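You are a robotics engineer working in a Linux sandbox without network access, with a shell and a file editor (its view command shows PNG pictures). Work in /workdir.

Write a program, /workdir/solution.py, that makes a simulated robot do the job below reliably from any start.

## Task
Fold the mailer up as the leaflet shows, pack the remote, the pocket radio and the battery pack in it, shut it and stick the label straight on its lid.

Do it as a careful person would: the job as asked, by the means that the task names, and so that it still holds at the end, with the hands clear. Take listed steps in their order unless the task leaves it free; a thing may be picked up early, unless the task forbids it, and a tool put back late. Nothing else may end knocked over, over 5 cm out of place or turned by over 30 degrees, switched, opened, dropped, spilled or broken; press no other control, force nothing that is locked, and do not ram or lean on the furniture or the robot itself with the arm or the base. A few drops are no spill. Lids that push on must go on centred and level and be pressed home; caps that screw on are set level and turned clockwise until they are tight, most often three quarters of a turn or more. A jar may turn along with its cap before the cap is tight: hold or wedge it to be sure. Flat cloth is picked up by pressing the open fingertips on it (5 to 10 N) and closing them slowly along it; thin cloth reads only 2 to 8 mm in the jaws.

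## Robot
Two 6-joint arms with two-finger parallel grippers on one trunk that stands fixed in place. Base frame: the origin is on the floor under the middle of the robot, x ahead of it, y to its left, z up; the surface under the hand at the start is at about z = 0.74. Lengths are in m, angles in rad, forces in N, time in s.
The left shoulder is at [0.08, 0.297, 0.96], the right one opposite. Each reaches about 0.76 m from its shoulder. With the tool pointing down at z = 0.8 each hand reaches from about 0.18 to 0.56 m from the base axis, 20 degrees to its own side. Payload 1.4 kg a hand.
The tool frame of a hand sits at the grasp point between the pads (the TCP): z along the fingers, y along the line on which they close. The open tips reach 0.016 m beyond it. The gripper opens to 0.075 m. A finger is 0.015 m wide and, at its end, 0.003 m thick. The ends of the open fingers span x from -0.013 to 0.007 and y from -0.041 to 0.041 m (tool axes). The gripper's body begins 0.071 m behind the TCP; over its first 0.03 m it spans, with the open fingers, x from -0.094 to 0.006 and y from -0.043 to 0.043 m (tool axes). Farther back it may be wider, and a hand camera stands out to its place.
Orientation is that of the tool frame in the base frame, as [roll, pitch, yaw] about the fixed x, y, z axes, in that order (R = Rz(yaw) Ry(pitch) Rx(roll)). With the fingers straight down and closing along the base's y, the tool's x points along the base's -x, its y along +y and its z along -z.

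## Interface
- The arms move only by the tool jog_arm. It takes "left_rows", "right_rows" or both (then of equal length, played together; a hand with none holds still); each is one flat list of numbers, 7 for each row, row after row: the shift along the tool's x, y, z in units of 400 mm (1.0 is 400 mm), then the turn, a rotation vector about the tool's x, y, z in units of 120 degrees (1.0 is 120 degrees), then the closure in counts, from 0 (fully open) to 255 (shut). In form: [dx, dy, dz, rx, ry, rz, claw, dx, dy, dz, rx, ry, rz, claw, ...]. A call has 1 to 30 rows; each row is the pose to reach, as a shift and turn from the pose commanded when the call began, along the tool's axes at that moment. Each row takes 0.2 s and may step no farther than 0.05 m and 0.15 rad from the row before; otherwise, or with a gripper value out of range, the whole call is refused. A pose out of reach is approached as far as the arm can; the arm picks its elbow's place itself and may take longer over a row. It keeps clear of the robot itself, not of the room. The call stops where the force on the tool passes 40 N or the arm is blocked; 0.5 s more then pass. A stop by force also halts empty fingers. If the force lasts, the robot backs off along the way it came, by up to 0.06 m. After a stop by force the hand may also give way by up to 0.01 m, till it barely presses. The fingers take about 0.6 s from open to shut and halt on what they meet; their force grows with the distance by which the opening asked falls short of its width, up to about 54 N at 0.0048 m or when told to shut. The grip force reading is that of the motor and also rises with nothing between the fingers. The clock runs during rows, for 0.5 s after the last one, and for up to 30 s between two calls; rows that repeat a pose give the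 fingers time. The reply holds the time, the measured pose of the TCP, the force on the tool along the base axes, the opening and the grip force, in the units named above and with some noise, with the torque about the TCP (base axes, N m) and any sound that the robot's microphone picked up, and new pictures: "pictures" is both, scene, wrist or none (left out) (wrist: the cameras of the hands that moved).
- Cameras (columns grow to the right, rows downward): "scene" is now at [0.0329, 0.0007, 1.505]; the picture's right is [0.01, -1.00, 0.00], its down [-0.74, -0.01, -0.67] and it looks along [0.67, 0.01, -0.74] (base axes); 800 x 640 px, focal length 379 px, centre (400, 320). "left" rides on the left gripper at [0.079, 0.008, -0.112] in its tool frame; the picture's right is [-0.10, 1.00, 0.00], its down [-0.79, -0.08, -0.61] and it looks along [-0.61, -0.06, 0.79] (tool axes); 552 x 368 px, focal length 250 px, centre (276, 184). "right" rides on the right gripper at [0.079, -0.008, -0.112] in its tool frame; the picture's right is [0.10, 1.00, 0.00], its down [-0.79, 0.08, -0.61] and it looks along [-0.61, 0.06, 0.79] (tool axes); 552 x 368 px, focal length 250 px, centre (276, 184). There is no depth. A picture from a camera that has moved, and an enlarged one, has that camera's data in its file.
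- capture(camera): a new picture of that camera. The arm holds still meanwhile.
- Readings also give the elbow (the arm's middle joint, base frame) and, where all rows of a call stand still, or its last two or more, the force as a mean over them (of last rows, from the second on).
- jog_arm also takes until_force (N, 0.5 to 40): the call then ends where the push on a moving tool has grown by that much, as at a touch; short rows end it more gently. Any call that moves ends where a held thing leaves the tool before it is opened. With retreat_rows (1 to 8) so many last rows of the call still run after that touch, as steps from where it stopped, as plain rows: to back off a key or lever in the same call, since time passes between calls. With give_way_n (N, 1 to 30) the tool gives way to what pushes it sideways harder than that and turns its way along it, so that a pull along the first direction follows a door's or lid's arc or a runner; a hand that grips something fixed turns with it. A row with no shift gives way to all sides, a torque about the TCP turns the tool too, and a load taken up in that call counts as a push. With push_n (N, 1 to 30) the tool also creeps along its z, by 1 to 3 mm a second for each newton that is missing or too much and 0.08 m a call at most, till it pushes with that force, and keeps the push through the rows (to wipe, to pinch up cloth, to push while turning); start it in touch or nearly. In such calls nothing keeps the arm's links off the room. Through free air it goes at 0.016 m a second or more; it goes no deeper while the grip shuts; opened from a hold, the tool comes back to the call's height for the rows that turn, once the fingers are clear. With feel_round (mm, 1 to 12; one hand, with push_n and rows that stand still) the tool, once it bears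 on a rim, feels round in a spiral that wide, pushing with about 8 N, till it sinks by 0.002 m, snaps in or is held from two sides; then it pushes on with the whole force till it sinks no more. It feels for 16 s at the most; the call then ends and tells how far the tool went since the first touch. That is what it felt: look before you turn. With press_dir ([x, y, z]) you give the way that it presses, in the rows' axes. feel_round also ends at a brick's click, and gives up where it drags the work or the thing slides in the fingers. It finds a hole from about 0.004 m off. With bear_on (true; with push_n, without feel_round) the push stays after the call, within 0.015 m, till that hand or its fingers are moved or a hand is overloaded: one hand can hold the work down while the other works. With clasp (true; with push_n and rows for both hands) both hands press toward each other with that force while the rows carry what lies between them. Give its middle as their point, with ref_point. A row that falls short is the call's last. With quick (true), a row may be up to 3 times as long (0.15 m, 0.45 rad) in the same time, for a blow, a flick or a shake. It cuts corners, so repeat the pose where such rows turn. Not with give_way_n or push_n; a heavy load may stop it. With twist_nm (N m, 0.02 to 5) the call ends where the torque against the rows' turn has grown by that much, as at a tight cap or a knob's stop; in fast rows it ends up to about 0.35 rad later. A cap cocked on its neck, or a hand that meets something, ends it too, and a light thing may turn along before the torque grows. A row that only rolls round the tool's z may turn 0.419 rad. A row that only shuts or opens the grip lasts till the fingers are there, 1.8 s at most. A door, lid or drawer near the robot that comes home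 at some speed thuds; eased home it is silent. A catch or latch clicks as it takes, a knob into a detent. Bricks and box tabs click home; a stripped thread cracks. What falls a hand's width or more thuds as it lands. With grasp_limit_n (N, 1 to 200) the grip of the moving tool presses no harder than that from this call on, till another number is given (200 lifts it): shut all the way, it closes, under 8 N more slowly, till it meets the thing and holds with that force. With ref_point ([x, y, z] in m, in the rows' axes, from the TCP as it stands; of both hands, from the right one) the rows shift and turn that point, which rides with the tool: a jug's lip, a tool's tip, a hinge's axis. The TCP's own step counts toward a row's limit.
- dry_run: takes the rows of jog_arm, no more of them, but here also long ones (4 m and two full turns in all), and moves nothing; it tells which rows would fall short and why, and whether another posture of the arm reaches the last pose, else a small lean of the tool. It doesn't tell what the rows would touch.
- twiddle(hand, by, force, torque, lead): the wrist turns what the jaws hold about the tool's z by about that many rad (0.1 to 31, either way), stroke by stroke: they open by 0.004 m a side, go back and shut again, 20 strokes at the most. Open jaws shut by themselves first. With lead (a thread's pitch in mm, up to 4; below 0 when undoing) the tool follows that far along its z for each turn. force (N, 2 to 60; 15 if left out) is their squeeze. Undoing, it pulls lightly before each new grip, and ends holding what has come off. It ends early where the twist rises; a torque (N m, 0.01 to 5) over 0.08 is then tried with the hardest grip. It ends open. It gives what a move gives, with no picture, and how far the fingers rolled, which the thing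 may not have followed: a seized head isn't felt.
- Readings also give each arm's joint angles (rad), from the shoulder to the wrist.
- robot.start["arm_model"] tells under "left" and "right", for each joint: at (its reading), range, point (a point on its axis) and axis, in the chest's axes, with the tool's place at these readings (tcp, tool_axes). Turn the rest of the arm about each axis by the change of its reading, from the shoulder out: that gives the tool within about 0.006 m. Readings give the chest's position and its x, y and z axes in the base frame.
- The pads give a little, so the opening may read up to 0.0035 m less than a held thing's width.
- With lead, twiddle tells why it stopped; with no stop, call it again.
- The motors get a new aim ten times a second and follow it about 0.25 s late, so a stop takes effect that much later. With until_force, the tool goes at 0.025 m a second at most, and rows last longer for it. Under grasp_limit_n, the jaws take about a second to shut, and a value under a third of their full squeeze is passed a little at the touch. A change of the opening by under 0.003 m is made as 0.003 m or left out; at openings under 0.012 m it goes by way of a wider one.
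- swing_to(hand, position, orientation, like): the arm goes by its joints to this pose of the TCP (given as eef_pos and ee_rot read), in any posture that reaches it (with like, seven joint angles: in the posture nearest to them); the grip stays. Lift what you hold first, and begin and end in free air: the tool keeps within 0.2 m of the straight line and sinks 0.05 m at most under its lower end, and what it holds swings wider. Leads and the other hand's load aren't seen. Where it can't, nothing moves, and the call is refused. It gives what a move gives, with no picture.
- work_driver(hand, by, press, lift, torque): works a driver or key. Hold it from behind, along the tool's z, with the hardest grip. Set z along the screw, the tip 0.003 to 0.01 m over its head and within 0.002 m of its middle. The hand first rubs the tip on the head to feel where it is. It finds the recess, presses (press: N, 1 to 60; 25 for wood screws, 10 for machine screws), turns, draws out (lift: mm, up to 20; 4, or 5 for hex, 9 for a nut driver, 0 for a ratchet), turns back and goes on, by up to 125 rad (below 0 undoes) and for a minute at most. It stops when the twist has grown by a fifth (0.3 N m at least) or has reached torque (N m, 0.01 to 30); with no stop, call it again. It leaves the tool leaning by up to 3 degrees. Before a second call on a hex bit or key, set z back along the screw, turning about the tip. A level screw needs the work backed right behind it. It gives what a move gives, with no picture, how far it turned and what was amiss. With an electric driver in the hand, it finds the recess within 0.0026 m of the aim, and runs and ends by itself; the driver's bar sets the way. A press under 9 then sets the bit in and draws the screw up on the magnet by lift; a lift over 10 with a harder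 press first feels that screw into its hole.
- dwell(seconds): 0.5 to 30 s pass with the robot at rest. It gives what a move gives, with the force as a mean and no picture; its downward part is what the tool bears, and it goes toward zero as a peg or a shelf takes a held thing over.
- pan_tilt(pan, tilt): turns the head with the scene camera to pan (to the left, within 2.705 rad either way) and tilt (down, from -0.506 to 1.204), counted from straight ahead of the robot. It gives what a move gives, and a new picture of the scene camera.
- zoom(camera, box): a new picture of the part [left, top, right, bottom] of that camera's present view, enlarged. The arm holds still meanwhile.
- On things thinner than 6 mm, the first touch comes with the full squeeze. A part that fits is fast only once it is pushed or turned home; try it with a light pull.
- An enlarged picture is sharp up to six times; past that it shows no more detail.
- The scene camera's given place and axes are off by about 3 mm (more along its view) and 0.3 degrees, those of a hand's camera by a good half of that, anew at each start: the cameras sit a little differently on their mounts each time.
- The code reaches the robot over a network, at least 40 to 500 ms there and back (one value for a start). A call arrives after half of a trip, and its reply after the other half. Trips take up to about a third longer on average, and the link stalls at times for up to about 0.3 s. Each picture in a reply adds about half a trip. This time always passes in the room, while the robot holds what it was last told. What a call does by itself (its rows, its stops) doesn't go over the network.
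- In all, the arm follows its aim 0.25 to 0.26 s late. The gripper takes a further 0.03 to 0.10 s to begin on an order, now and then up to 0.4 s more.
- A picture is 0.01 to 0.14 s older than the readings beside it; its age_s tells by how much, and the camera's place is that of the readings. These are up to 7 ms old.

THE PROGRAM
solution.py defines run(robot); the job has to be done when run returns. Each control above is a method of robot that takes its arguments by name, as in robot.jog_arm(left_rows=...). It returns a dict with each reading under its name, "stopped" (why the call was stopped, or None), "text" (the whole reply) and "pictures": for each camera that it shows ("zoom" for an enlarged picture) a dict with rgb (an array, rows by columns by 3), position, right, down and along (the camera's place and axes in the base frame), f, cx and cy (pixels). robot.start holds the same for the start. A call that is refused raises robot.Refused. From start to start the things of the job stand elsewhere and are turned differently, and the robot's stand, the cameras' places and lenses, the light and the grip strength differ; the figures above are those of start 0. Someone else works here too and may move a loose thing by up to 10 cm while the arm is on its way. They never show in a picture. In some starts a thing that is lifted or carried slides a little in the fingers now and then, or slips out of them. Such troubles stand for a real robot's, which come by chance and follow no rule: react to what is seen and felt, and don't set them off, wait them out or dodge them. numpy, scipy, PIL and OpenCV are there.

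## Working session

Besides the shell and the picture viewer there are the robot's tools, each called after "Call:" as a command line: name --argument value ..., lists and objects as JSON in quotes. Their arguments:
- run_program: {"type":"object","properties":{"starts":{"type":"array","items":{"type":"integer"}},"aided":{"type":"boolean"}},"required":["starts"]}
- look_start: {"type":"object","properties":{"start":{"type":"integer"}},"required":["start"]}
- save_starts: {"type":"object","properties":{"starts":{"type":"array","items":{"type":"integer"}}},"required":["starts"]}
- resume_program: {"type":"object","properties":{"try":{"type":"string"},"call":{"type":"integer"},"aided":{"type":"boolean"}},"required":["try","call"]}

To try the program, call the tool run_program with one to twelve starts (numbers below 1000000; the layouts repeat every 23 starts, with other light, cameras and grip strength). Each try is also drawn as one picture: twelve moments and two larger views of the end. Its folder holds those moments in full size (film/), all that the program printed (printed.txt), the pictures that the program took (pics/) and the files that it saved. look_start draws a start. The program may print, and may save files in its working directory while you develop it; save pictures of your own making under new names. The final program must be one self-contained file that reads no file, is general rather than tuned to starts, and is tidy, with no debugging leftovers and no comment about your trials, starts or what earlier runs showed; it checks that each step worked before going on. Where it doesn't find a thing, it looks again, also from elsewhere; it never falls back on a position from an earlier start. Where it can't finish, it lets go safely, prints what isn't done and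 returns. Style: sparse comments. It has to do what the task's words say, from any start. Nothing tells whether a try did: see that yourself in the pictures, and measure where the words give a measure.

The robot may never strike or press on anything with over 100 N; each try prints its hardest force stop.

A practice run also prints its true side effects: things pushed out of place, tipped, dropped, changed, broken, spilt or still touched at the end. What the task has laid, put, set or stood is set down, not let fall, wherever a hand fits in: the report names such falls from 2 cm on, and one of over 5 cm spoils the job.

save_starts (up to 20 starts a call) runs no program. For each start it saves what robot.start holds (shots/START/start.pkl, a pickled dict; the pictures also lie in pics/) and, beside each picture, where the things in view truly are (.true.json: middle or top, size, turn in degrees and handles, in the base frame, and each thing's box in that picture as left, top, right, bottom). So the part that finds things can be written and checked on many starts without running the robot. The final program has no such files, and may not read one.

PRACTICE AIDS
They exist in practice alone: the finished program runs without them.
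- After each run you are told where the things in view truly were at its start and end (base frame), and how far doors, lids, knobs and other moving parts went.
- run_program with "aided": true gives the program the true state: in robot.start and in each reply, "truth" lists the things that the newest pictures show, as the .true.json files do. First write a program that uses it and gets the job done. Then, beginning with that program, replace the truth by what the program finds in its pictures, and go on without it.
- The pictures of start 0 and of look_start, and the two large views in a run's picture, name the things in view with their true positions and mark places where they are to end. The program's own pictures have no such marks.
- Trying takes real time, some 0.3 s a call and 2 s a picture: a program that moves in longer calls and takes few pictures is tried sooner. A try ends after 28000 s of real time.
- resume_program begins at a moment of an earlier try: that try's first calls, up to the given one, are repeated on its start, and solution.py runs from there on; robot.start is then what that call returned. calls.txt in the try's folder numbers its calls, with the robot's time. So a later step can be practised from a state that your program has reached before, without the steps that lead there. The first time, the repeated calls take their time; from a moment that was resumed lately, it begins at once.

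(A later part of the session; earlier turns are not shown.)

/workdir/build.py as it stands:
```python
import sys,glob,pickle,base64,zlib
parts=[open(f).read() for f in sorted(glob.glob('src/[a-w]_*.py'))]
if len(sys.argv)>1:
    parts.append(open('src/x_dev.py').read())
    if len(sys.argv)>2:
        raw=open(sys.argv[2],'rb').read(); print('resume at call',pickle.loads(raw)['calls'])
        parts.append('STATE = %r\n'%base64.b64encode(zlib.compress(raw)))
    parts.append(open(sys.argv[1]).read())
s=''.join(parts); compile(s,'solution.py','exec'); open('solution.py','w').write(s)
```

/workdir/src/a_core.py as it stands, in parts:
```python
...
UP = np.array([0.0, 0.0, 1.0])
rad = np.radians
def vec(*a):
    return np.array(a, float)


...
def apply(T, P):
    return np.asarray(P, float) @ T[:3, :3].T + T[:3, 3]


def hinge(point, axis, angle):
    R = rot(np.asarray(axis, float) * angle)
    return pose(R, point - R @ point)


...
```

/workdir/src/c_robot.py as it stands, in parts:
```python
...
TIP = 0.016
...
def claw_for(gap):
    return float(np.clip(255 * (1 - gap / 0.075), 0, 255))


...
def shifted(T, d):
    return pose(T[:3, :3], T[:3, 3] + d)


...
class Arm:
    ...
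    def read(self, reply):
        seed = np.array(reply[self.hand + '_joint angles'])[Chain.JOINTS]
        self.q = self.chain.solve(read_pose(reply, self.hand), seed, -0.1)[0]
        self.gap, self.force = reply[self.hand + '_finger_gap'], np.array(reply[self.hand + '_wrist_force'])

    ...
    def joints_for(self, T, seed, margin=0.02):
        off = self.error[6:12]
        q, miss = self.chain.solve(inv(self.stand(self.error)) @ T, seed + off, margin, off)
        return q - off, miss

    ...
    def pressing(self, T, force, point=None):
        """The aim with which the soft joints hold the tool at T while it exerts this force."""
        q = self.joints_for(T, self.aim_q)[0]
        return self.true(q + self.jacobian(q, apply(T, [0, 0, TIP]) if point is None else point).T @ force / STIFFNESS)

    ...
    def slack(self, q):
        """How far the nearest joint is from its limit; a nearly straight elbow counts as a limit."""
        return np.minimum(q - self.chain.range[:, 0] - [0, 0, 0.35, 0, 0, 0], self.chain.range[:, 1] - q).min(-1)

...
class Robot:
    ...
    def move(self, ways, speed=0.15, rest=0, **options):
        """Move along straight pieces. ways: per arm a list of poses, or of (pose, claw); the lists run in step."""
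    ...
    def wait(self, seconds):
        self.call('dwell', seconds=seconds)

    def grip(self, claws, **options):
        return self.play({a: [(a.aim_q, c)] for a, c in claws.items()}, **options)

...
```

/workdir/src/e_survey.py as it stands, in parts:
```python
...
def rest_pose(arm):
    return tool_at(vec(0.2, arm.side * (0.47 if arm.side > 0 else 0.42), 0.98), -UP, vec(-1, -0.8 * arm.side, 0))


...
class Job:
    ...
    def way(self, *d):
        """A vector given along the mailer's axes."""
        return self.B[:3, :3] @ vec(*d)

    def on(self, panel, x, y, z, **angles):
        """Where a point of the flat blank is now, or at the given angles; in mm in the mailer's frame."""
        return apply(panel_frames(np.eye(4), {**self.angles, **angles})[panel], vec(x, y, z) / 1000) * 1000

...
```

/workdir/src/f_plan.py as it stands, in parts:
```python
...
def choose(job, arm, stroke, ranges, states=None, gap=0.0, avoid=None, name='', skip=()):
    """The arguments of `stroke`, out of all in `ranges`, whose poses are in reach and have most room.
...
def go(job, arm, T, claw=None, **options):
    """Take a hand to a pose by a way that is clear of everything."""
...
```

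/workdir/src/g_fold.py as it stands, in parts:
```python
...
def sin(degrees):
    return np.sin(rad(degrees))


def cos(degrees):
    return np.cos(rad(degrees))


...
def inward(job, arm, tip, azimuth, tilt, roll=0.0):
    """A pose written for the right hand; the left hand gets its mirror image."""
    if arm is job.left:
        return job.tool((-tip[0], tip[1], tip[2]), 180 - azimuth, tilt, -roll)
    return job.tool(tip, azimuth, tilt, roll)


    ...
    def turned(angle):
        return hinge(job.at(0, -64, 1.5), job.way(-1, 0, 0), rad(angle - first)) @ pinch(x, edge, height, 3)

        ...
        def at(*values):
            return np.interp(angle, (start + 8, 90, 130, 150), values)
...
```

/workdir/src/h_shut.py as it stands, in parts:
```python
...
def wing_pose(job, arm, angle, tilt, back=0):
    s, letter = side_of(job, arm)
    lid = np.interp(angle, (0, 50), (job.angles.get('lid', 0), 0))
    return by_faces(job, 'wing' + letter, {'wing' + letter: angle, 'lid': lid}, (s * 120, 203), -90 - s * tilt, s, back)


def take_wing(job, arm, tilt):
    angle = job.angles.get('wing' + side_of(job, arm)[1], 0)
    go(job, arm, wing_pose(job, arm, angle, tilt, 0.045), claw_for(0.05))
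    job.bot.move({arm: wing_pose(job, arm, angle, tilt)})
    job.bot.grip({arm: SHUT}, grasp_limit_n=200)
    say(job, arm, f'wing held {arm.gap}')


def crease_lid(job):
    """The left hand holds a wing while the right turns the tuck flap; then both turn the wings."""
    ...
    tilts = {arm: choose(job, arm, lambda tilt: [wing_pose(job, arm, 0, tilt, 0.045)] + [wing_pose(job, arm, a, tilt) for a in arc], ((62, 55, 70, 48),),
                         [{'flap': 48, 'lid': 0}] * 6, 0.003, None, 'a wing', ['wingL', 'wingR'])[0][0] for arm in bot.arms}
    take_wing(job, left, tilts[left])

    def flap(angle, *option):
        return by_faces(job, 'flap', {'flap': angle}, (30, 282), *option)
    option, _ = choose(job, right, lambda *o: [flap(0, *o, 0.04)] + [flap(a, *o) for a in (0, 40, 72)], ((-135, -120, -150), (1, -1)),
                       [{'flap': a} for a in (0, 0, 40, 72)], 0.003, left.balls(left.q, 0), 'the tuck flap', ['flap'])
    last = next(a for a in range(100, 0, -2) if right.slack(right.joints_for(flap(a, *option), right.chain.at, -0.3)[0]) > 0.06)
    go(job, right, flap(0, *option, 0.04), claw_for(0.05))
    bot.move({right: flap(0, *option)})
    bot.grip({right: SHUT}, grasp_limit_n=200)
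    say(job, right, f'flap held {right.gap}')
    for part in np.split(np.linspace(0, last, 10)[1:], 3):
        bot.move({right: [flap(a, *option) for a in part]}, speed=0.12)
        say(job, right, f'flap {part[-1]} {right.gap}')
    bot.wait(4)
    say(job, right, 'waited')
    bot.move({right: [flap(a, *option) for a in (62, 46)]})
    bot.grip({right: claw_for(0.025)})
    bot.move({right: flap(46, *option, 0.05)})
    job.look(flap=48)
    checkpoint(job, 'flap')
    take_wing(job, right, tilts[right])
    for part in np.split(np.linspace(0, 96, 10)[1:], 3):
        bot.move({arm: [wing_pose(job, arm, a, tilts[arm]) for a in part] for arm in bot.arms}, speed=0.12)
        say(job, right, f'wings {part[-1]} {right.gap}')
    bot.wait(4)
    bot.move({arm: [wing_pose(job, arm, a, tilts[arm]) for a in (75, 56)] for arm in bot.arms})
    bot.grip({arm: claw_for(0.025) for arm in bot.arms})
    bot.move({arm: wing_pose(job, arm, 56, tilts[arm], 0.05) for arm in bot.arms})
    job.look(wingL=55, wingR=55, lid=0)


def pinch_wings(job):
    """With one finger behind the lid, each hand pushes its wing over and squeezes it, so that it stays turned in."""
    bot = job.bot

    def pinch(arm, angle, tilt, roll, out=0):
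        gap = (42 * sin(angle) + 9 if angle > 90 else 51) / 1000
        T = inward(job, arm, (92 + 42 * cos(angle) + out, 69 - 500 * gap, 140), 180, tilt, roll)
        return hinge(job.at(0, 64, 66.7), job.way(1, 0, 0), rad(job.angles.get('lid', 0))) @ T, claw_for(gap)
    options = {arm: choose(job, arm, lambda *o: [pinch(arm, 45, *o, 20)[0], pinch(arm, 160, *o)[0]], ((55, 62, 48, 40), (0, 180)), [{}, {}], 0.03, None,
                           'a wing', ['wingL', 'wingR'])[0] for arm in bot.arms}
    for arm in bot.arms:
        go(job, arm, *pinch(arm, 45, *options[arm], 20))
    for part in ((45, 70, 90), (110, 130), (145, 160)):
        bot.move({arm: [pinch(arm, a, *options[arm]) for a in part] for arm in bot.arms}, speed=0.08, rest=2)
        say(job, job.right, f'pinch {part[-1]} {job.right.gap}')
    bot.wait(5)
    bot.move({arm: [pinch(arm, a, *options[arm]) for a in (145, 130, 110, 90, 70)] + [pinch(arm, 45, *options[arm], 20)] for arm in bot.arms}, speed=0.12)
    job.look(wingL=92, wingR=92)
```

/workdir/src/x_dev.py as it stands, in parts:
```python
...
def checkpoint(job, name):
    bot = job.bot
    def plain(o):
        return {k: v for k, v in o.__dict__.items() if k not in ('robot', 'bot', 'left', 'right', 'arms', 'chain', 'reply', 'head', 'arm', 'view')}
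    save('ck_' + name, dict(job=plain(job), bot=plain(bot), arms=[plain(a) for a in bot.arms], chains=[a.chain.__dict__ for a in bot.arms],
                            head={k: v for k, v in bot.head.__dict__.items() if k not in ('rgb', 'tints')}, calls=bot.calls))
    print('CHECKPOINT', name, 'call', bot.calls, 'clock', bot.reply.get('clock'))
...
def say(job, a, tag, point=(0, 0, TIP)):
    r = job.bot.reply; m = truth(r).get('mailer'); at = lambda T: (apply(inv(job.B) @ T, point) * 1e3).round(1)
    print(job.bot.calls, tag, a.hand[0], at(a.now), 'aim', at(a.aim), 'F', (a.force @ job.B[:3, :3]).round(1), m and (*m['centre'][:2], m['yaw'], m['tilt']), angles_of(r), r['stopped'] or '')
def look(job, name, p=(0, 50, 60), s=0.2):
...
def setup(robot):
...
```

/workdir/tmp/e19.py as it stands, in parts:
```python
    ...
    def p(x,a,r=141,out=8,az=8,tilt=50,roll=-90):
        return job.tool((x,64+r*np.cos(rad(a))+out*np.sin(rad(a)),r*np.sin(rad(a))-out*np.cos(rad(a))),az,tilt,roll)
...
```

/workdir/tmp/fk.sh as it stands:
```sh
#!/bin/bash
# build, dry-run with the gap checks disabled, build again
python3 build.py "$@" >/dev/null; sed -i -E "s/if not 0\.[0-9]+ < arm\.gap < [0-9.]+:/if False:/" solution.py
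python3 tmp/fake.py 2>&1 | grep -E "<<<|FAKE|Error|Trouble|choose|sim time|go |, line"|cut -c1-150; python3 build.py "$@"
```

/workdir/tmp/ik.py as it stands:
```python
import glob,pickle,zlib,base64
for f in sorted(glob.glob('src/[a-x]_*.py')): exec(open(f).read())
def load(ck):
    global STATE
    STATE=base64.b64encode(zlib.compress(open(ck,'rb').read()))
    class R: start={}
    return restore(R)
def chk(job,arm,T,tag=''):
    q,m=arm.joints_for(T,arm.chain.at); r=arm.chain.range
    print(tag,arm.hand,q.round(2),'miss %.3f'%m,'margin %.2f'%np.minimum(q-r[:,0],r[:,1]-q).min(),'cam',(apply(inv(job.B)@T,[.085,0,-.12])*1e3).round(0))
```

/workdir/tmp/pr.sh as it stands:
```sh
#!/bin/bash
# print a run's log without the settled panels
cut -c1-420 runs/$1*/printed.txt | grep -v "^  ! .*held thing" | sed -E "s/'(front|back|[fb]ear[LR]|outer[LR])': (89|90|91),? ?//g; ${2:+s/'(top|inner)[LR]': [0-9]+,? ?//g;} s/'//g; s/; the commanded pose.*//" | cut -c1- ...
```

Call:
resume_program --try "041_start5" --call 236 --aided true

```text
start 5: the program ran to its end; ended at 617 s after 35 calls; force stops 0; side effects: none; picture: runs/042_start5/film.png
truly, at the start (base frame, m): mailer middle [0.365, -0.052, 0.741], turned -82.0 degrees; remote middle [0.586, 0.256, 0.748], turned 99.0 degrees; mailer inside top [0.369, -0.051, 0.743], turned -82.0 degrees; pocket radio middle [0.322, 0.414, 0.749], turned 83.0 degrees; battery pack middle [0.488, 0.218, 0.748], turned -44.0 degrees; label middle [0.594, -0.294, 0.815], turned -107.0 degrees; mailer front wall middle [0.27, -0.065, 0.741], turned to 0.0 degrees (shut 90.0, open 0.0); mailer right front ear middle [0.289, -0.192, 0.741], turned to -0.0 degrees (shut 90.0, open 0.0); mailer right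 outer wall middle [0.384, -0.186, 0.741], turned to 0.0 degrees (shut 90.0, open 0.0); mailer back wall middle [0.461, -0.038, 0.741], turned to -0.0 degrees (shut 90.0, open 0.0); mailer right wall top middle [0.389, -0.222, 0.741], turned to 0.0 degrees (shut 90.0, open 0.0); mailer left front ear middle [0.253, 0.062, 0.741], turned to -0.0 degrees (shut 90.0, open 0.0); mailer left outer wall middle [0.346, 0.083, 0.741], turned to 0.0 degrees (shut 90.0, open 0.0); mailer right back ear middle [0.477, -0.166, 0.741], turned to 0.0 degrees (shut 90.0, open 0.0); mailer right inner wall middle [0.394, -0.257, 0.741], turned to 0.0 degrees (shut 90.0, open 0.0); mailer left wall top middle [0.341, 0.119, 0.741], turned to 0.0 degrees (shut 90.0, open 0.0)
truly, at the end (base frame, m): mailer middle [0.364, -0.005, 0.741], turned -94.0 degrees; remote middle [0.586, 0.256, 0.748], turned 99.0 degrees; mailer inside top [0.368, -0.005, 0.743], turned -94.0 degrees; pocket radio middle [0.322, 0.414, 0.749], turned 83.0 degrees; battery pack middle [0.489, 0.219, 0.748], turned -43.0 degrees; label middle [0.594, -0.294, 0.815], turned -107.0 degrees; mailer right lid wing middle [0.401, -0.118, 0.869], turned to 41.6 degrees (shut 90.0, open 0.0); mailer left lid wing middle [0.415, 0.102, 0.869], turned to 42.5 degrees (shut 90.0, open 0.0); mailer right wall top middle [0.358, -0.105, 0.807], turned to 81.7 degrees (shut 90.0, open 0.0); mailer left wall top middle [0.37, 0.095, 0.807], turned to 86.4 degrees (shut 90.0, open 0.0); mailer right back ear middle [0.392, -0.107, 0.773], turned to 89.6 degrees (shut 90.0, open 0.0); mailer left back ear middle [0.405, 0.093, 0.773], turned to 89.6 degrees (shut 90.0, open 0.0); mailer right outer wall middle [0.357,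 -0.108, 0.774], turned to 89.6 degrees (shut 90.0, open 0.0); mailer right inner wall middle [0.358, -0.101, 0.775], turned to 97.6 degrees (shut 90.0, open 0.0); mailer left outer wall middle [0.37, 0.098, 0.774], turned to 89.6 degrees (shut 90.0, open 0.0); mailer left inner wall middle [0.37, 0.091, 0.775], turned to 93.0 degrees (shut 90.0, open 0.0)
truly, parts that move: mailer front wall turns from 90 (shut) to 0 (open) degrees: 0 at the start, 0 to 91.2 on the way, 90.2 at the end; mailer right front ear turns from 90 (shut) to 0 (open) degrees: -0 at the start, -0 to 89.6 on the way, 89.6 at the end; mailer right outer wall turns from 90 (shut) to 0 (open) degrees: 0 at the start, 0 to 89.6 on the way, 89.6 at the end; mailer back wall turns from 90 (shut) to 0 (open) degrees: -0 at the start, -0 to 91.2 on the way, 90.5 at the end; mailer right wall top turns from 90 (shut) to 0 (open) degrees: 0 at the start, 0 to 81.7 on the way, 81.7 at the end; mailer left front ear turns from 90 (shut) to 0 (open) degrees: -0 at the start, -0 to -0 on the way, -0 at the end; mailer left outer wall turns from 90 (shut) to 0 (open) degrees: 0 at the start, 0 to 89.6 on the way, 89.6 at the end; mailer right back ear turns from 90 (shut) to 0 (open) degrees: 0 at the start, 0 to 89.6 on the way, 89.6 at the end
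-91.0, 0) {'flap': 79, 'topL': 86, 'outerL': 90, 'innerL': 93, 'topR': 82, 'innerR': 98, 'back': 91, 'bearR': 90} 
250 LOOK 0 flap {'flap': 44, 'topL': 86, 'outerL': 90, 'innerL': 93, 'back': 90, 'topR': 82, 'innerR': 98, 'outerR': 90}
CHECKPOINT flap call 250 clock None
253 wing held 0.0019 r [118.9  60.3 139.1] aim [120.   60.9 140.5] F [ 2.   1.4 -0.2] (0.356, -0.004, -91.0, 0) {'wingR': 2, 'topR': 82, 'topL': 86, 'bearR': 90, 'outerR': 90, 'innerR': 98, 'outerL': 90, 'innerL': 93, 'fearR': 90} 
254 wings 32.0 0.0019 r [115.7  47.  139. ] aim [115.8  47.6 140.3] F [ 1.6  3.9 -0.6] (0.357, -0.004, -92.0, 0) {'wingR': 31, 'wingL': 32, 'topR': 82, 'topL': 86, 'bearR': 90, 'outerR': 90, 'outerL': 90, 'innerR': 98, 'innerL': 93, 'fearR': 90} 
255 wings 64.0 0.0019 r [104.9  37.8 139.9] aim [104.4  37.9 140.3] F [ 4.2 -0.6 -2.9] (0.356, -0.004, -92.0, 0) {'wingR': 63, 'wingL': 64, 'topR': 82, 'topL': 86, 'innerR': 98, 'bearR': 90, 'outerR': 90, 'outerL': 90, 'innerL': 93, 'fearR': 90} 
256 wings 96.0 0.0019 r [ 92.5  35.7 139.9] aim [ 89.4  35.2 140.3] F [ 3.  -0.1 -1.4] (0.359, -0.007, -93.0, 0) {'wingR': 96, 'wingL': 96, 'topR': 82, 'topL': 86, 'innerR': 98, 'innerL': 93, 'flap': 44, 'outerR': 90, 'outerL': 90, 'bearR': 90} 
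261 LOOK 1 wingL wingR lid {'wingR': 54, 'wingL': 54, 'topR': 82, 'topL': 86, 'outerR': 90, 'outerL': 90, 'innerR': 98, 'innerL': 93, 'fearR': 90, 'bearR': 90, 'flap': 44}
CHECKPOINT creased call 261 clock None
  choose a wing left [55, 180] room 8 slack 0.25
  choose a wing right [55, 180] room 8 slack 0.08
266 pinch 90 0.0521 r [ 91.6  42.9 138.9] aim [ 92.   43.5 140. ] F [ 0.9  1.8 -0.8] (0.359, -0.003, -93.0, 0) {'wingL': 54, 'wingR': 54, 'topL': 86, 'topR': 82, 'bearR': 90, 'innerL': 93, 'outerL': 90, 'innerR': 98, 'outerR': 90, 'flap': 44} 
267 pinch 130 0.041 r [ 66.3  48.  138.5] aim [ 65.   48.4 140. ] F [ 0.4 -2.2  1.3] (0.363, -0.008, -93.0, 0) {'wingL': 45, 'wingR': 48, 'topL': 86, 'topR': 82, 'flap': 44, 'bearR': 90, 'innerL': 93, 'innerR': 98, 'outerL': 90, 'outerR': 90} 
268 pinch 160 0.0219 r [ 60.8  62.3 139.1] aim [ 52.5  57.3 140. ] F [ 6.2 -2.   2.2] (0.361, -0.002, -92.0, 5) {'wingR': 27, 'wingL': 28, 'lid': 4, 'topL': 86, 'topR': 82, 'flap': 44, 'bearR': 90, 'innerL': 93, 'innerR': 98, 'outerL': 90, 'outerR': 90} 
271 LOOK 2 wingL wingR {'wingR': 42, 'wingL': 42, 'topR': 82, 'topL': 86, 'bearR': 90, 'outerR': 90, 'innerR': 98, 'outerL': 90, 'innerL': 93, 'fearR': 90, 'lid': 2}
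CHECKPOINT wings call 271 clock None
```

```bash
cd /workdir && tmp/pr.sh 042 1
```

```text
  choose a wing left [70] room 11 slack 0.31
  choose a wing right [70] room 11 slack 0.26
239 wing held 0.0019 l [-121.5   61.8  139.7] aim [-120.    62.8  140.5] F [-0.7  1.8 -0.8] (0.354, -0.004, -91.0, 0) {} 
  choose the tuck flap right [-135, 1] room 44 slack 0.30
242 flap held 0.0019 r [ 29.5  59.7 215.8] aim [ 30.   61.  219.5] F [0.4 1.7 1.9] (0.354, -0.004, -91.0, 0) {} 
243 flap 26.666666666666668 0.0019 r [ 31.   47.1 213.4] aim [ 30.   48.1 216.2] F [-1.4  3.6 -0.6] (0.354, -0.005, -92.0, 0) {flap: 25, } 
244 flap 53.333333333333336 0.0019 r [ 31.5  39.1 206. ] aim [ 30.   38.1 207.6] F [1.3 0.3 3.1] (0.355, -0.005, -91.0, 0) {wingL: -2, flap: 52, } 
245 flap 80.0 0.0019 r [ 31.8  34.8 196. ] aim [ 30.   33.  195.4] F [2.8 2.5 6.9] (0.357, -0.005, -91.0, 0) {flap: 78, } 
246 waited r [ 31.6  34.6 196. ] aim [ 30.   33.  195.4] F [ 1.3 -0.1  2. ] (0.357, -0.005, -91.0, 0) {flap: 79, } 
250 LOOK 0 flap {flap: 44, }
CHECKPOINT flap call 250 clock None
253 wing held 0.0019 r [118.9  60.3 139.1] aim [120.   60.9 140.5] F [ 2.   1.4 -0.2] (0.356, -0.004, -91.0, 0) {wingR: 2, } 
254 wings 32.0 0.0019 r [115.7  47.  139. ] aim [115.8  47.6 140.3] F [ 1.6  3.9 -0.6] (0.357, -0.004, -92.0, 0) {wingR: 31, wingL: 32, } 
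255 wings 64.0 0.0019 r [104.9  37.8 139.9] aim [104.4  37.9 140.3] F [ 4.2 -0.6 -2.9] (0.356, -0.004, -92.0, 0) {wingR: 63, wingL: 64, } 
256 wings 96.0 0.0019 r [ 92.5  35.7 139.9] aim [ 89.4  35.2 140.3] F [ 3.  -0.1 -1.4] (0.359, -0.007, -93.0, 0) {wingR: 96, wingL: 96, flap: 44, } 
261 LOOK 1 wingL wingR lid {wingR: 54, wingL: 54, flap: 44}
CHECKPOINT creased call 261 clock None
  choose a wing left [55, 180] room 8 slack 0.25
  choose a wing right [55, 180] room 8 slack 0.08
266 pinch 90 0.0521 r [ 91.6  42.9 138.9] aim [ 92.   43.5 140. ] F [ 0.9  1.8 -0.8] (0.359, -0.003, -93.0, 0) {wingL: 54, wingR: 54, flap: 44} 
267 pinch 130 0.041 r [ 66.3  48.  138.5] aim [ 65.   48.4 140. ] F [ 0.4 -2.2  1.3] (0.363, -0.008, -93.0, 0) {wingL: 45, wingR: 48, flap: 44, } 
268 pinch 160 0.0219 r [ 60.8  62.3 139.1] aim [ 52.5  57.3 140. ] F [ 6.2 -2.   2.2] (0.361, -0.002, -92.0, 5) {wingR: 27, wingL: 28, lid: 4, flap: 44, } 
271 LOOK 2 wingL wingR {wingR: 42, wingL: 42, lid: 2}
CHECKPOINT wings call 271 clock None
```

```bash
cd /workdir && python3 - <<'EOF'
s=open('src/h_shut.py').read()
s=s.replace("gap = (42 * sin(angle) + 9 if angle > 90 else 51) / 1000","gap = (40 * sin(angle) + 8) / 1000")
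s=s.replace("(92 + 42 * cos(angle) + out,","(92 + 40 * cos(angle) + out,")
s+='''

def astride(job, arm, lid, flap, lean, side, roll, gap=None, r=43):
    """One fingertip on the tuck flap and the other on the lid; with a gap given, only the one on the lid touches."""
    y, z = job.on('flap', 0, 253.3 + r, -1, lid=lid, flap=flap)[1:]
    across, normal = vec(cos(lean), sin(lean)), vec(cos(lid), sin(lid))
    if gap is None:
        gap = min(75, (vec(64 - y, 66.7 - z) @ normal + 2) / (across @ normal))
        y, z = vec(y, z) + gap / 2 * across
    else:
        y, z = job.on('lid', 0, 222, -1, lid=lid)[1:] - gap / 2 * across
    T = inward(job, arm, (0, y, z), 180, side, roll)
    return hinge(apply(T, [0, 0, TIP]), job.way(1, 0, 0), rad(lean)) @ T, claw_for(gap / 1000)


def shut_lid(job, arm):
    """The fingers straddle lid and flap, fold the flap under, lead it in behind the front wall and press the lid home."""
    bot = job.bot
    steps = [(0, job.angles['flap'] - 14, 0), (0, 60, 0), (0, 75, 0), (0, 90, 0), (0, 105, 0), (5, 116, 2), (20, 116, 10), (35, 116, 18), (50, 116, 25), (62, 116, 31), (70, 114, 35)]
    option, _ = choose(job, arm, lambda *o: [astride(job, arm, *p, *o)[0] for p in steps[::2]], ((30, 20, 40, 10), (0, 180)),
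                       [{'lid': p[0], 'flap': p[1]} for p in steps[::2]], 0.045, None, 'the lid', ['lid', 'flap'])
    go(job, arm, *astride(job, arm, *steps[0], *option))
    for lid, flap, lean in steps[1:]:
        T, claw = astride(job, arm, lid, flap, lean, *option)
        down = np.interp(flap, (50, 85), (2, 9)) if lid < 10 else 9
        bot.move({arm: (arm.pressing(T, job.way(0, np.interp(lid, (0, 15, 35, 70), (0, -2, 0, 3)), -down)), claw)}, speed=0.08)
        say(job, arm, f'tuck {lid} {flap} {arm.gap}')
    look(job, 'in', (0, -20, 60), 0.13)
    checkpoint(job, 'in')
    for lid, lean, gap, force in ((72, 30, 60, 4), (80, 25, 72, 5), (88, 20, 72, 6), (91, 20, 72, 10)):
        T, claw = astride(job, arm, lid, 90, lean, *option, gap)
        bot.move({arm: (arm.pressing(T, -force * UP), claw)}, speed=0.05)
        say(job, arm, f'shut {lid} {arm.gap}')
    bot.wait(5)
    say(job, arm, 'waited')
    bot.move({arm: [T, shifted(T, 0.06 * UP)]}, speed=0.08)
    job.look(lid=90, flap=90)
'''
open('src/h_shut.py','w').write(s)
EOF
cat > tmp/e34.py <<'EOF'
def run(robot):
    setup(robot)
    pinch_wings(job); checkpoint(job,'wings')
    go(job,L,rest_pose(L))
    shut_lid(job,R); go(job,R,rest_pose(R)); bot.wait(10); job.look(); checkpoint(job,'shut')
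EOF
tmp/fk.sh tmp/e34.py runs/042_start5/ck_creased.pkl
```

```text
  choose a wing left [55, 180] room 9 slack 0.26
  choose a wing right [55, 180] room 9 slack 0.09
  choose the lid right [30, 0] room 15 slack 0.45
sim time 85.20000000000002
resume at call 261
```

Call:
resume_program --try "042_start5" --call 261 --aided true

```text
start 5: the program ran to its end; ended at 676 s after 38 calls; force stops 0; side effects: none; picture: runs/043_start5/film.png
truly, at the start (base frame, m): mailer middle [0.365, -0.052, 0.741], turned -82.0 degrees; remote middle [0.586, 0.256, 0.748], turned 99.0 degrees; mailer inside top [0.369, -0.051, 0.743], turned -82.0 degrees; pocket radio middle [0.322, 0.414, 0.749], turned 83.0 degrees; battery pack middle [0.488, 0.218, 0.748], turned -44.0 degrees; label middle [0.594, -0.294, 0.815], turned -107.0 degrees; mailer front wall middle [0.27, -0.065, 0.741], turned to 0.0 degrees (shut 90.0, open 0.0); mailer right front ear middle [0.289, -0.192, 0.741], turned to -0.0 degrees (shut 90.0, open 0.0); mailer right outer wall middle [0.384, -0.186, 0.741], turned to 0.0 degrees (shut 90.0, open 0.0); mailer back wall middle [0.461, -0.038, 0.741], turned to -0.0 degrees (shut 90.0, open 0.0); mailer right wall top middle [0.389, -0.222, 0.741], turned to 0.0 degrees (shut 90.0, open 0.0); mailer left front ear middle [0.253, 0.062, 0.741], turned to -0.0 degrees (shut 90.0, open 0.0); mailer left outer wall middle [0.346, 0.083, 0.741], turned to 0.0 degrees (shut 90.0, open 0.0); mailer right back ear middle [0.477, -0.166, 0.741], turned to 0.0 degrees (shut 90.0, open 0.0); mailer right inner wall middle [0.394, -0.257, 0.741], turned to 0.0 degrees (shut 90.0, open 0.0); mailer left wall top middle [0.341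, 0.119, 0.741], turned to 0.0 degrees (shut 90.0, open 0.0)
truly, at the end (base frame, m): mailer middle [0.334, -0.126, 0.804], turned -149.0 degrees; remote middle [0.586, 0.256, 0.748], turned 99.0 degrees; mailer inside top [0.335, -0.128, 0.8], turned -149.0 degrees; pocket radio middle [0.322, 0.414, 0.749], turned 83.0 degrees; battery pack middle [0.489, 0.219, 0.748], turned -43.0 degrees; label middle [0.594, -0.294, 0.815], turned -107.0 degrees; mailer right wall top middle [0.28, -0.232, 0.817], turned to 93.9 degrees (shut 90.0, open 0.0); mailer right front ear middle [0.259, -0.197, 0.845], turned to 89.6 degrees (shut 90.0, open 0.0); mailer right lid wing middle [0.311, -0.304, 0.764], turned to 43.0 degrees (shut 90.0, open 0.0); mailer right outer wall middle [0.261, -0.207, 0.81], turned to 89.6 degrees (shut 90.0, open 0.0); mailer right inner wall middle [0.267, -0.203, 0.81], turned to 85.4 degrees (shut 90.0, open 0.0); mailer front wall middle [0.343, -0.142, 0.873], turned to 90.1 degrees (shut 90.0, open 0.0); mailer tuck flap middle [0.446, -0.316, 0.763], turned to 51.7 degrees (shut 90.0, open 0.0); mailer lid middle [0.404, -0.246, 0.747], turned to -16.1 degrees (shut 90.0, open 0.0); mailer back wall middle [0.357, -0.165, 0.747], turned to 89.1 degrees (shut 90.0, open 0.0); mailer left wall top middle [0.452, -0.13, 0.817], turned to 94.4 degrees (shut 90.0, open 0.0)
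truly, parts that move: mailer front wall turns from 90 (shut) to 0 (open) degrees: 0 at the start, 0 to 90.2 on the way, 90.1 at the end; mailer right front ear turns from 90 (shut) to 0 (open) degrees: -0 at the start, -0 to 89.6 on the way, 89.6 at the end; mailer right outer wall turns from 90 (shut) to 0 (open) degrees: 0 at the start, 0 to 89.6 on the way, 89.6 at the end; mailer back wall turns from 90 (shut) to 0 (open) degrees: -0 at the start, -0 to 91.2 on the way, 89.1 at the end; mailer right wall top turns from 90 (shut) to 0 (open) degrees: 0 at the start, 0 to 95.5 on the way, 93.9 at the end; mailer left front ear turns from 90 (shut) to 0 (open) degrees: -0 at the start, -0 to -0 on the way, -0 at the end; mailer left outer wall turns from 90 (shut) to 0 (open) degrees: 0 at the start, 0 to 89.6 on the way, 89.6 at the end; mailer right back ear turns from 90 (shut) to 0 (open) degrees: 0 at the start, 0 to 0 on the way, 0 at the end
d': 25, 'flap': 124, 'back': 91, 'wingR': 46, 'topR': 96, 'wingL': 47, 'topL': 96, 'front': 90, 'innerR': 85, 'innerL': 84}
CHECKPOINT in call 284 clock None
  ! 285 jog_arm ["right hand out of reach, approached as far as the arm can: row 3 (row 3: the arm would meet the robot's body; short by 0.006 m and 0.017 rad)"]
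286 shut 72 0.0613 r [  1.2 -21.1 101.9] aim [ -0.2 -25.1  98.2] F [-1.1  1.1  1. ] (0.266, -0.011, -105.0, 3) {'lid': 24, 'flap': 98, 'back': 91, 'wingR': 43, 'topR': 95, 'front': 90, 'wingL': 43, 'topL': 95, 'innerR': 85, 'outerR': 90} 
  ! 287 jog_arm ["right hand out of reach, approached as far as the arm can: row 4 (row 4: the arm would meet the robot's body; short by 0.008 m and 0.035 rad)"]
288 shut 80 0.0678 r [  1.  -28.   98.2] aim [ -0.1 -32.   95.1] F [3.6 0.6 0.6] (0.266, -0.011, -104.0, 4) {'lid': 24, 'flap': 96, 'back': 91, 'topR': 95, 'front': 90, 'wingR': 41, 'topL': 95, 'wingL': 41, 'innerR': 85, 'outerR': 90} 
  ! 289 jog_arm ["right hand out of reach, approached as far as the arm can: row 4 (row 4: the arm would meet the robot's body; short by 0.007 m and 0.035 rad)"]
290 shut 88 0.0718 r [  0.1 -28.7  95.8] aim [ -1.4 -33.3  92.2] F [ 1.3  0.6 -0.3] (0.266, -0.01, -104.0, 2) {'lid': 25, 'flap': 95, 'back': 91, 'front': 90, 'topR': 95, 'wingR': 40, 'topL': 95, 'wingL': 40, 'innerR': 85, 'outerR': 90} 
  ! 291 jog_arm ["right hand out of reach, approached as far as the arm can: row 3 (row 3: the arm would meet the robot's body; short by 0.003 m and 0.017 rad)"]
292 shut 91 0.0718 r [ -0.9 -28.6  95. ] aim [ -2.  -33.2  91.6] F [ 1.1  0.5 -1.5] (0.266, -0.01, -104.0, 1) {'lid': 25, 'flap': 94, 'back': 91, 'front': 90, 'topR': 95, 'wingR': 38, 'topL': 95, 'wingL': 38, 'innerR': 85, 'outerR': 90} 
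293 waited r [ -1.  -28.9  94.8] aim [ -2.  -33.2  91.6] F [0.4 0.8 0.3] (0.266, -0.01, -104.0, 1) {'lid': 25, 'flap': 94, 'back': 91, 'front': 90, 'topR': 95, 'wingR': 38, 'topL': 95, 'wingL': 38, 'innerR': 85, 'outerR': 90} 
  ! 294 jog_arm ["right hand out of reach, approached as far as the arm can: row 3 (row 3: the arm would meet the robot's body; short by 0.017 m and 0.07 rad)"]
296 LOOK 2 lid flap {'lid': 25, 'flap': 94, 'back': 91, 'front': 90, 'topR': 95, 'wingR': 37, 'topL': 95, 'wingL': 37, 'innerR': 85, 'innerL': 85}
  go right lack 7 ends [-7, 91]
299 LOOK 3  {'topR': 94, 'fearR': 90, 'wingR': 43, 'outerR': 90, 'innerR': 85, 'front': 90, 'flap': 52, 'lid': -16, 'back': 89, 'topL': 94}
CHECKPOINT shut call 299 clock None
```

```bash
cd /workdir && tmp/pr.sh 043 1
```

```text
  choose a wing left [55, 180] room 9 slack 0.26
  choose a wing right [55, 180] room 9 slack 0.09
266 pinch 90 0.0478 r [ 90.   44.4 138.3] aim [ 92.   44.9 140. ] F [ 0.9  1.3 -0.5] (0.314, -0.007, -104.0, 0) {wingL: 57, wingR: 54, lid: 2, flap: 44, } 
267 pinch 130 0.0386 r [ 65.2  50.8 140.4] aim [ 66.3  49.6 140. ] F [ 0.  -0.2  0.9] (0.31, -0.022, -106.0, 0) {wingL: 54, lid: 2, flap: 44, wingR: 54, } 
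268 pinch 160 0.0219 r [ 53.9  57.2 139.7] aim [ 54.4  58.  140. ] F [ 1.5 -2.   0.4] (0.309, -0.024, -107.0, 0) {wingL: 54, lid: 2, flap: 44, wingR: 54, } 
271 LOOK 0 wingL wingR {wingR: 54, wingL: 54, lid: 3, flap: 44, }
CHECKPOINT wings call 271 clock None
  choose the lid right [10, 0] room -1 slack 0.21 stand:-1@5/body7
274 tuck 0 60 0.0402 r [  1.7  41.3 207.7] aim [  2.5  43.4 204. ] F [-0.1  1.4  3. ] (0.304, -0.023, -104.0, 0) {flap: 54, lid: 7, wingR: 54, wingL: 54, } 
275 tuck 0 75 0.0432 r [  2.3  32.3 194.2] aim [  5.   38.5 186.4] F [-2.3 -0.   4.7] (0.304, -0.023, -104.0, 0) {flap: 72, lid: 10, wingR: 54, wingL: 54, } 
276 tuck 0 90 0.0462 r [  3.5  27.3 177.9] aim [  7.3  35.6 170.5] F [-1.6  0.3  5.3] (0.304, -0.023, -104.0, 0) {flap: 93, lid: 14, wingR: 54, wingL: 54, } 
277 tuck 0 105 0.0462 r [  3.5  27.1 168.6] aim [  7.9  35.6 159.3] F [-3.3 -0.7  8.5] (0.304, -0.023, -104.0, 0) {flap: 107, lid: 16, wingR: 53, wingL: 54, } 
278 tuck 5 116 0.0435 r [  5.   17.8 157.3] aim [  9.2  22.7 148.1] F [-1.3  0.5  3.3] (0.304, -0.023, -104.0, 0) {flap: 116, lid: 16, wingR: 53, wingL: 54, } 
279 tuck 20 116 0.0435 r [  2.4   5.5 148.1] aim [ 11.9 -10.1 133.3] F [2.8 2.  4.4] (0.301, -0.021, -104.0, 0) {flap: 124, lid: 20, wingR: 52, wingL: 53, } 
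280 tuck 35 116 0.0437 r [  1.6   0.1 140.2] aim [ 13.2 -25.  114.5] F [-2.1  1.9  7.6] (0.3, -0.021, -104.0, 0) {flap: 129, lid: 23, wingR: 52, wingL: 53, } 
281 tuck 50 116 0.0475 r [ -1.4  -6.9 120.5] aim [ 14.2 -34.3  91.6] F [ 0.4  2.9 11.2] (0.288, -0.016, -105.0, 0) {flap: 130, lid: 24, wingR: 51, wingL: 52, } 
282 tuck 62 116 0.0513 r [ -0.9 -13.4 101.1] aim [ 14.7 -37.   71.7] F [-1.9  2.4 11.1] (0.271, -0.012, -106.0, 1) {lid: 25, flap: 118, wingR: 48, wingL: 49, } 
283 tuck 70 114 0.0513 r [ -1.7  -5.9 101.1] aim [ 14.9 -37.4  58.2] F [ 2.4  4.5 17.6] (0.269, -0.012, -106.0, 0) {lid: 25, flap: 124, wingR: 46, wingL: 47, } 
284 LOOK 1 in {lid: 25, flap: 124, wingR: 46, wingL: 47, }
CHECKPOINT in call 284 clock None
  ! 285 jog_arm ["right hand out of reach, approached as far as the arm can: row 3 (row 3: the arm would meet the robots body; short by 0.006 m and 0.017 rad)"]
286 shut 72 0.0613 r [  1.2 -21.1 101.9] aim [ -0.2 -25.1  98.2] F [-1.1  1.1  1. ] (0.266, -0.011, -105.0, 3) {lid: 24, flap: 98, wingR: 43, wingL: 43, } 
  ! 287 jog_arm ["right hand out of reach, approached as far as the arm can: row 4 (row 4: the arm would meet the robots body; short by 0.008 m and 0.035 rad)"]
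288 shut 80 0.0678 r [  1.  -28.   98.2] aim [ -0.1 -32.   95.1] F [3.6 0.6 0.6] (0.266, -0.011, -104.0, 4) {lid: 24, flap: 96, wingR: 41, wingL: 41, } 
  ! 289 jog_arm ["right hand out of reach, approached as far as the arm can: row 4 (row 4: the arm would meet the robots body; short by 0.007 m and 0.035 rad)"]
290 shut 88 0.0718 r [  0.1 -28.7  95.8] aim [ -1.4 -33.3  92.2] F [ 1.3  0.6 -0.3] (0.266, -0.01, -104.0, 2) {lid: 25, flap: 95, wingR: 40, wingL: 40, } 
  ! 291 jog_arm ["right hand out of reach, approached as far as the arm can: row 3 (row 3: the arm would meet the robots body; short by 0.003 m and 0.017 rad)"]
292 shut 91 0.0718 r [ -0.9 -28.6  95. ] aim [ -2.  -33.2  91.6] F [ 1.1  0.5 -1.5] (0.266, -0.01, -104.0, 1) {lid: 25, flap: 94, wingR: 38, wingL: 38, } 
293 waited r [ -1.  -28.9  94.8] aim [ -2.  -33.2  91.6] F [0.4 0.8 0.3] (0.266, -0.01, -104.0, 1) {lid: 25, flap: 94, wingR: 38, wingL: 38, } 
  ! 294 jog_arm ["right hand out of reach, approached as far as the arm can: row 3 (row 3: the arm would meet the robots body; short by 0.017 m and 0.07 rad)"]
296 LOOK 2 lid flap {lid: 25, flap: 94, wingR: 37, wingL: 37, }
  go right lack 7 ends [-7, 91]
299 LOOK 3  {wingR: 43, flap: 52, lid: -16, }
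CHECKPOINT shut call 299 clock None
```

```bash
cd /workdir && cat tmp/lg3.py; python3 tmp/lg3.py 043_start5 runs/042_start5/ck_creased.pkl 262 268 | cut -c1-250
```

```text
import sys,pickle
exec(open('tmp/ik.py').read())
run=sys.argv[1]; log=pickle.load(open(run+'/log.pkl','rb')); job=load(sys.argv[2])
for e in log:
    if len(sys.argv)>3 and not int(sys.argv[3])<=e['n']<=int(sys.argv[4]): continue
    T={t['name'].replace('mailer ',''):t for t in e['truth'] or []}; m=T.get('mailer')
    tips=[(apply(inv(job.B)@a.true(e[a.hand]['q']),[0,0,TIP])*1e3).round(0) for a in job.bot.arms]
    print(e['n'],e['name'][:4],'%.0f'%e['clock'],*tips,m and (m['centre'][:2],m['yaw'],m['tilt']),{n[:14]:t['now'] for n,t in T.items() if abs(t.get('now',0))>2},e['stopped'] or '')Traceback (most recent call last):
  File "/workdir/tmp/lg3.py", line 3, in <module>
    run=sys.argv[1]; log=pickle.load(open(run+'/log.pkl','rb')); job=load(sys.argv[2])
                                     ~~~~^^^^^^^^^^^^^^^^^^^^^
FileNotFoundError: [Errno 2] No such file or directory: '043_start5/log.pkl'
```

View /workdir/runs/043_start5/sheet.png

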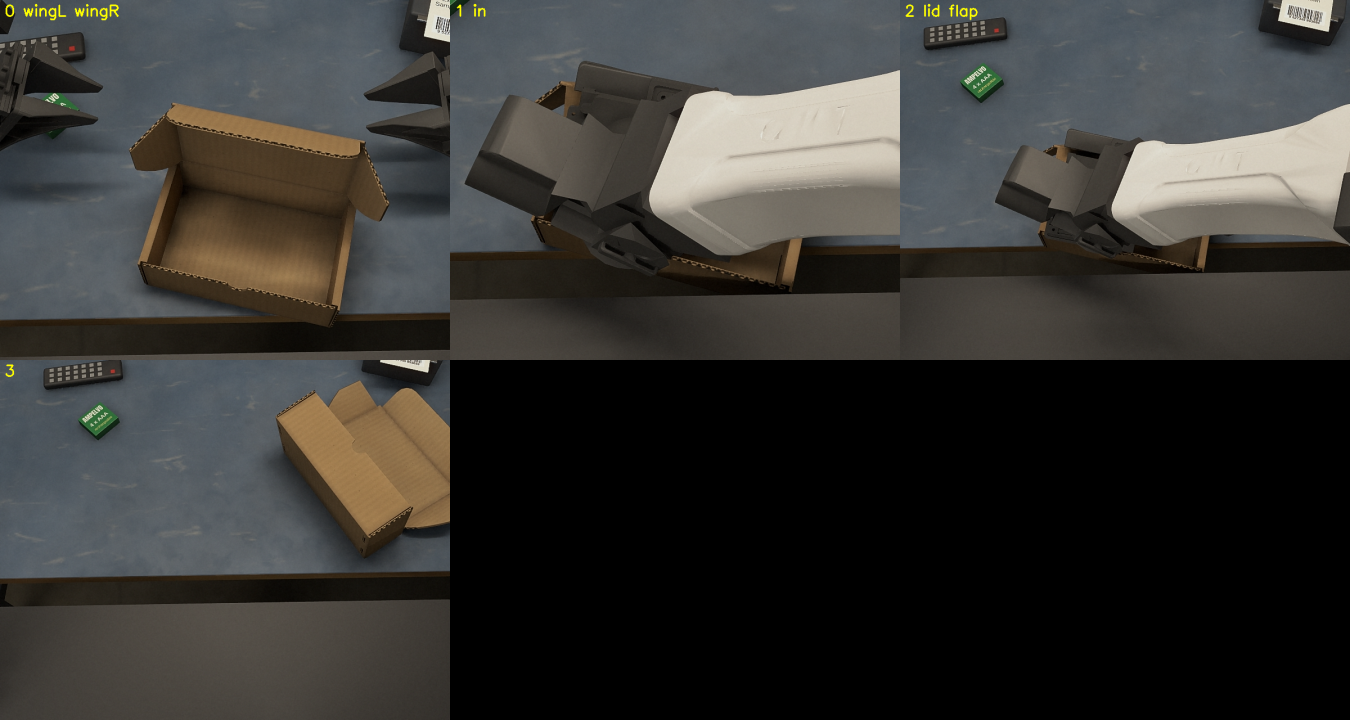

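```bash
cd /workdir && python3 tmp/lg3.py runs/043_start5 runs/042_start5/ck_creased.pkl 262 268 | cut -c1-110; sed -n '258,270p' runs/043_start5/calls.txt | cut -c1-200; sed -n '262,268p' runs/042_start5/calls.txt | cut -c1-200
```

```text
262 jog_ 589 [-109.  -21.  227.] [136.   3. 156.] ([0.357, -0.003], -93.0, 0) {'right lid wing': 53.9, 'right 
263 jog_ 593 [-139.   48.  140.] [136.   3. 156.] ([0.357, -0.003], -93.0, 0) {'left lid wing': 54.1, 'right l
264 jog_ 599 [-139.   48.  140.] [189. -30. 177.] ([0.357, -0.003], -93.0, 0) {'left lid wing': 54.1, 'left wa
265 jog_ 604 [-140.   48.  140.] [138.  50. 138.] ([0.357, -0.003], -93.0, 0) {'right lid wing': 53.9, 'left l
266 jog_ 606 [-93.  44. 137.] [ 90.  44. 138.] ([0.314, -0.007], -104.0, 0) {'left lid wing': 56.8, 'right lid
267 jog_ 607 [-66.  49. 140.] [ 65.  51. 140.] ([0.31, -0.022], -106.0, 0) {'left lid wing': 54.1, 'lid': 2.2,
268 jog_ 608 [-55.  57. 138.] [ 54.  57. 140.] ([0.309, -0.024], -107.0, 0) {'left lid wing': 54.1, 'lid': 2.2
258 582.2 s jog_arm
259 583.2 s jog_arm
260 584.3 s jog_arm
261 584.4 s zoom
262 589.1 s jog_arm
263 593.0 s jog_arm
264 598.7 s jog_arm
265 603.7 s jog_arm
266 605.6 s jog_arm
267 607.0 s jog_arm
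268 608.5 s jog_arm
269 614.1 s dwell
270 616.2 s jog_arm
262 589.4 s jog_arm
263 593.5 s jog_arm
264 599.1 s jog_arm
265 604.2 s jog_arm
266 606.1 s jog_arm
267 607.5 s jog_arm
268 609.0 s jog_arm
```

```bash
cd /workdir && python3 - <<'EOF'
s=open('src/h_shut.py').read()
i=s.index("    for part in np.split(np.linspace(0, 96, 10)[1:], 3):"); j=s.index("def pinch_wings")
s=s[:i]+'''    turned = dict.fromkeys(bot.arms, 0)

    def turn(*goals):
        bot.move({arm: [wing_pose(job, arm, a, tilts[arm]) for a in np.linspace(turned[arm], goal, 7)[1:]] for arm, goal in zip(bot.arms, goals)}, speed=0.12)
        turned.update(zip(bot.arms, goals))
        say(job, right, f'wings {goals}')
    most = [farthest(arm, lambda a: wing_pose(job, arm, a, tilts[arm]), 130) for arm in bot.arms]
    turn(most[0], 60)
    bot.wait(4)
    turn(62, most[1])
    bot.wait(4)
    turn(96, 96)
    turn(76, 76)
    bot.grip({arm: claw_for(0.025) for arm in bot.arms})
    bot.move({arm: wing_pose(job, arm, 76, tilts[arm], 0.05) for arm in bot.arms})
    job.look(wingL=73, wingR=73, lid=0)


'''+s[j:]
s=s.replace("last = next(a for a in range(100, 0, -2) if right.slack(right.joints_for(flap(a, *option), right.chain.at, -0.3)[0]) > 0.06)","last = farthest(right, lambda a: flap(a, *option), 100)")
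s=s.replace("def take_wing(","""def farthest(arm, at, most):
    \"\"\"The largest angle, up to `most`, at which the pose `at(angle)` leaves the joints some slack.\"\"\"
    angles = np.arange(most, 0, -2)
    return angles[np.argmax(arm.slack(arm.joints_for(np.array([at(a) for a in angles]), arm.chain.at, -0.3)[0]) > 0.06)]


def take_wing(""")
s=s.replace("pinch(arm, 45, *o, 20)","pinch(arm, 65, *o, 22)").replace("*pinch(arm, 45, *options[arm], 20))","*pinch(arm, 65, *options[arm], 22))")
s=s.replace("((45, 70, 90), (110, 130), (145, 160))","((65, 90), (110, 130), (145, 156))").replace("for a in (145, 130, 110, 90, 70)] + [pinch(arm, 45, *options[arm], 20)]","for a in (145, 130, 110, 90)] + [pinch(arm, 65, *options[arm], 22)]")
open('src/h_shut.py','w').write(s)
EOF
cat > tmp/e34.py <<'EOF'
def run(robot):
    setup(robot)
    crease_lid(job); checkpoint(job,'creased')
    pinch_wings(job); checkpoint(job,'wings')
    if min(job.angles['wingL'],job.angles['wingR'])<80: return
    go(job,L,rest_pose(L))
    shut_lid(job,R); bot.wait(10); job.look(); checkpoint(job,'shut')
EOF
tmp/fk.sh tmp/e34.py runs/041_start5/ck_free.pkl
```

```text
  choose a wing left [70] room 11 slack 0.31
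  choose a wing right [70] room 11 slack 0.26
  choose the tuck flap right [-135, 1] room 44 slack 0.30
   call 254 rows 24 zbody L 84 R 86  jmargin L 0.30 R 0.23 clear [-17.  40.] <<<<<<
   call 256 rows 12 zbody L 86 R 84  jmargin L 0.30 R 0.13 clear [-18.  37.] <<<<<<
   call 258 rows 6 zbody L 84 R 86  jmargin L 0.34 R 0.27 clear [-15.  38.] <<<<<<
   call 261 rows 2 zbody L 93 R 93  jmargin L 0.23 R 0.19 clear [150.  -5.] <<<<<<
  choose a wing left [55, 180] room 9 slack 0.20
  choose a wing right [55, 180] room 9 slack 0.15
   call 263 rows 24 zbody L 123 R 101  jmargin L 0.21 R 0.19 clear [166.  -5.] <<<<<<
   call 264 rows 24 zbody L 112 R 101  jmargin L 0.05 R 0.19 clear [201.  -5.] <<<<<<
   call 265 rows 17 zbody L 112 R 121  jmargin L 0.55 R 0.17 clear [233.   1.] <<<<<<
  choose the lid right [30, 0] room 15 slack 0.45
sim time 140.50000000000006
resume at call 236
```

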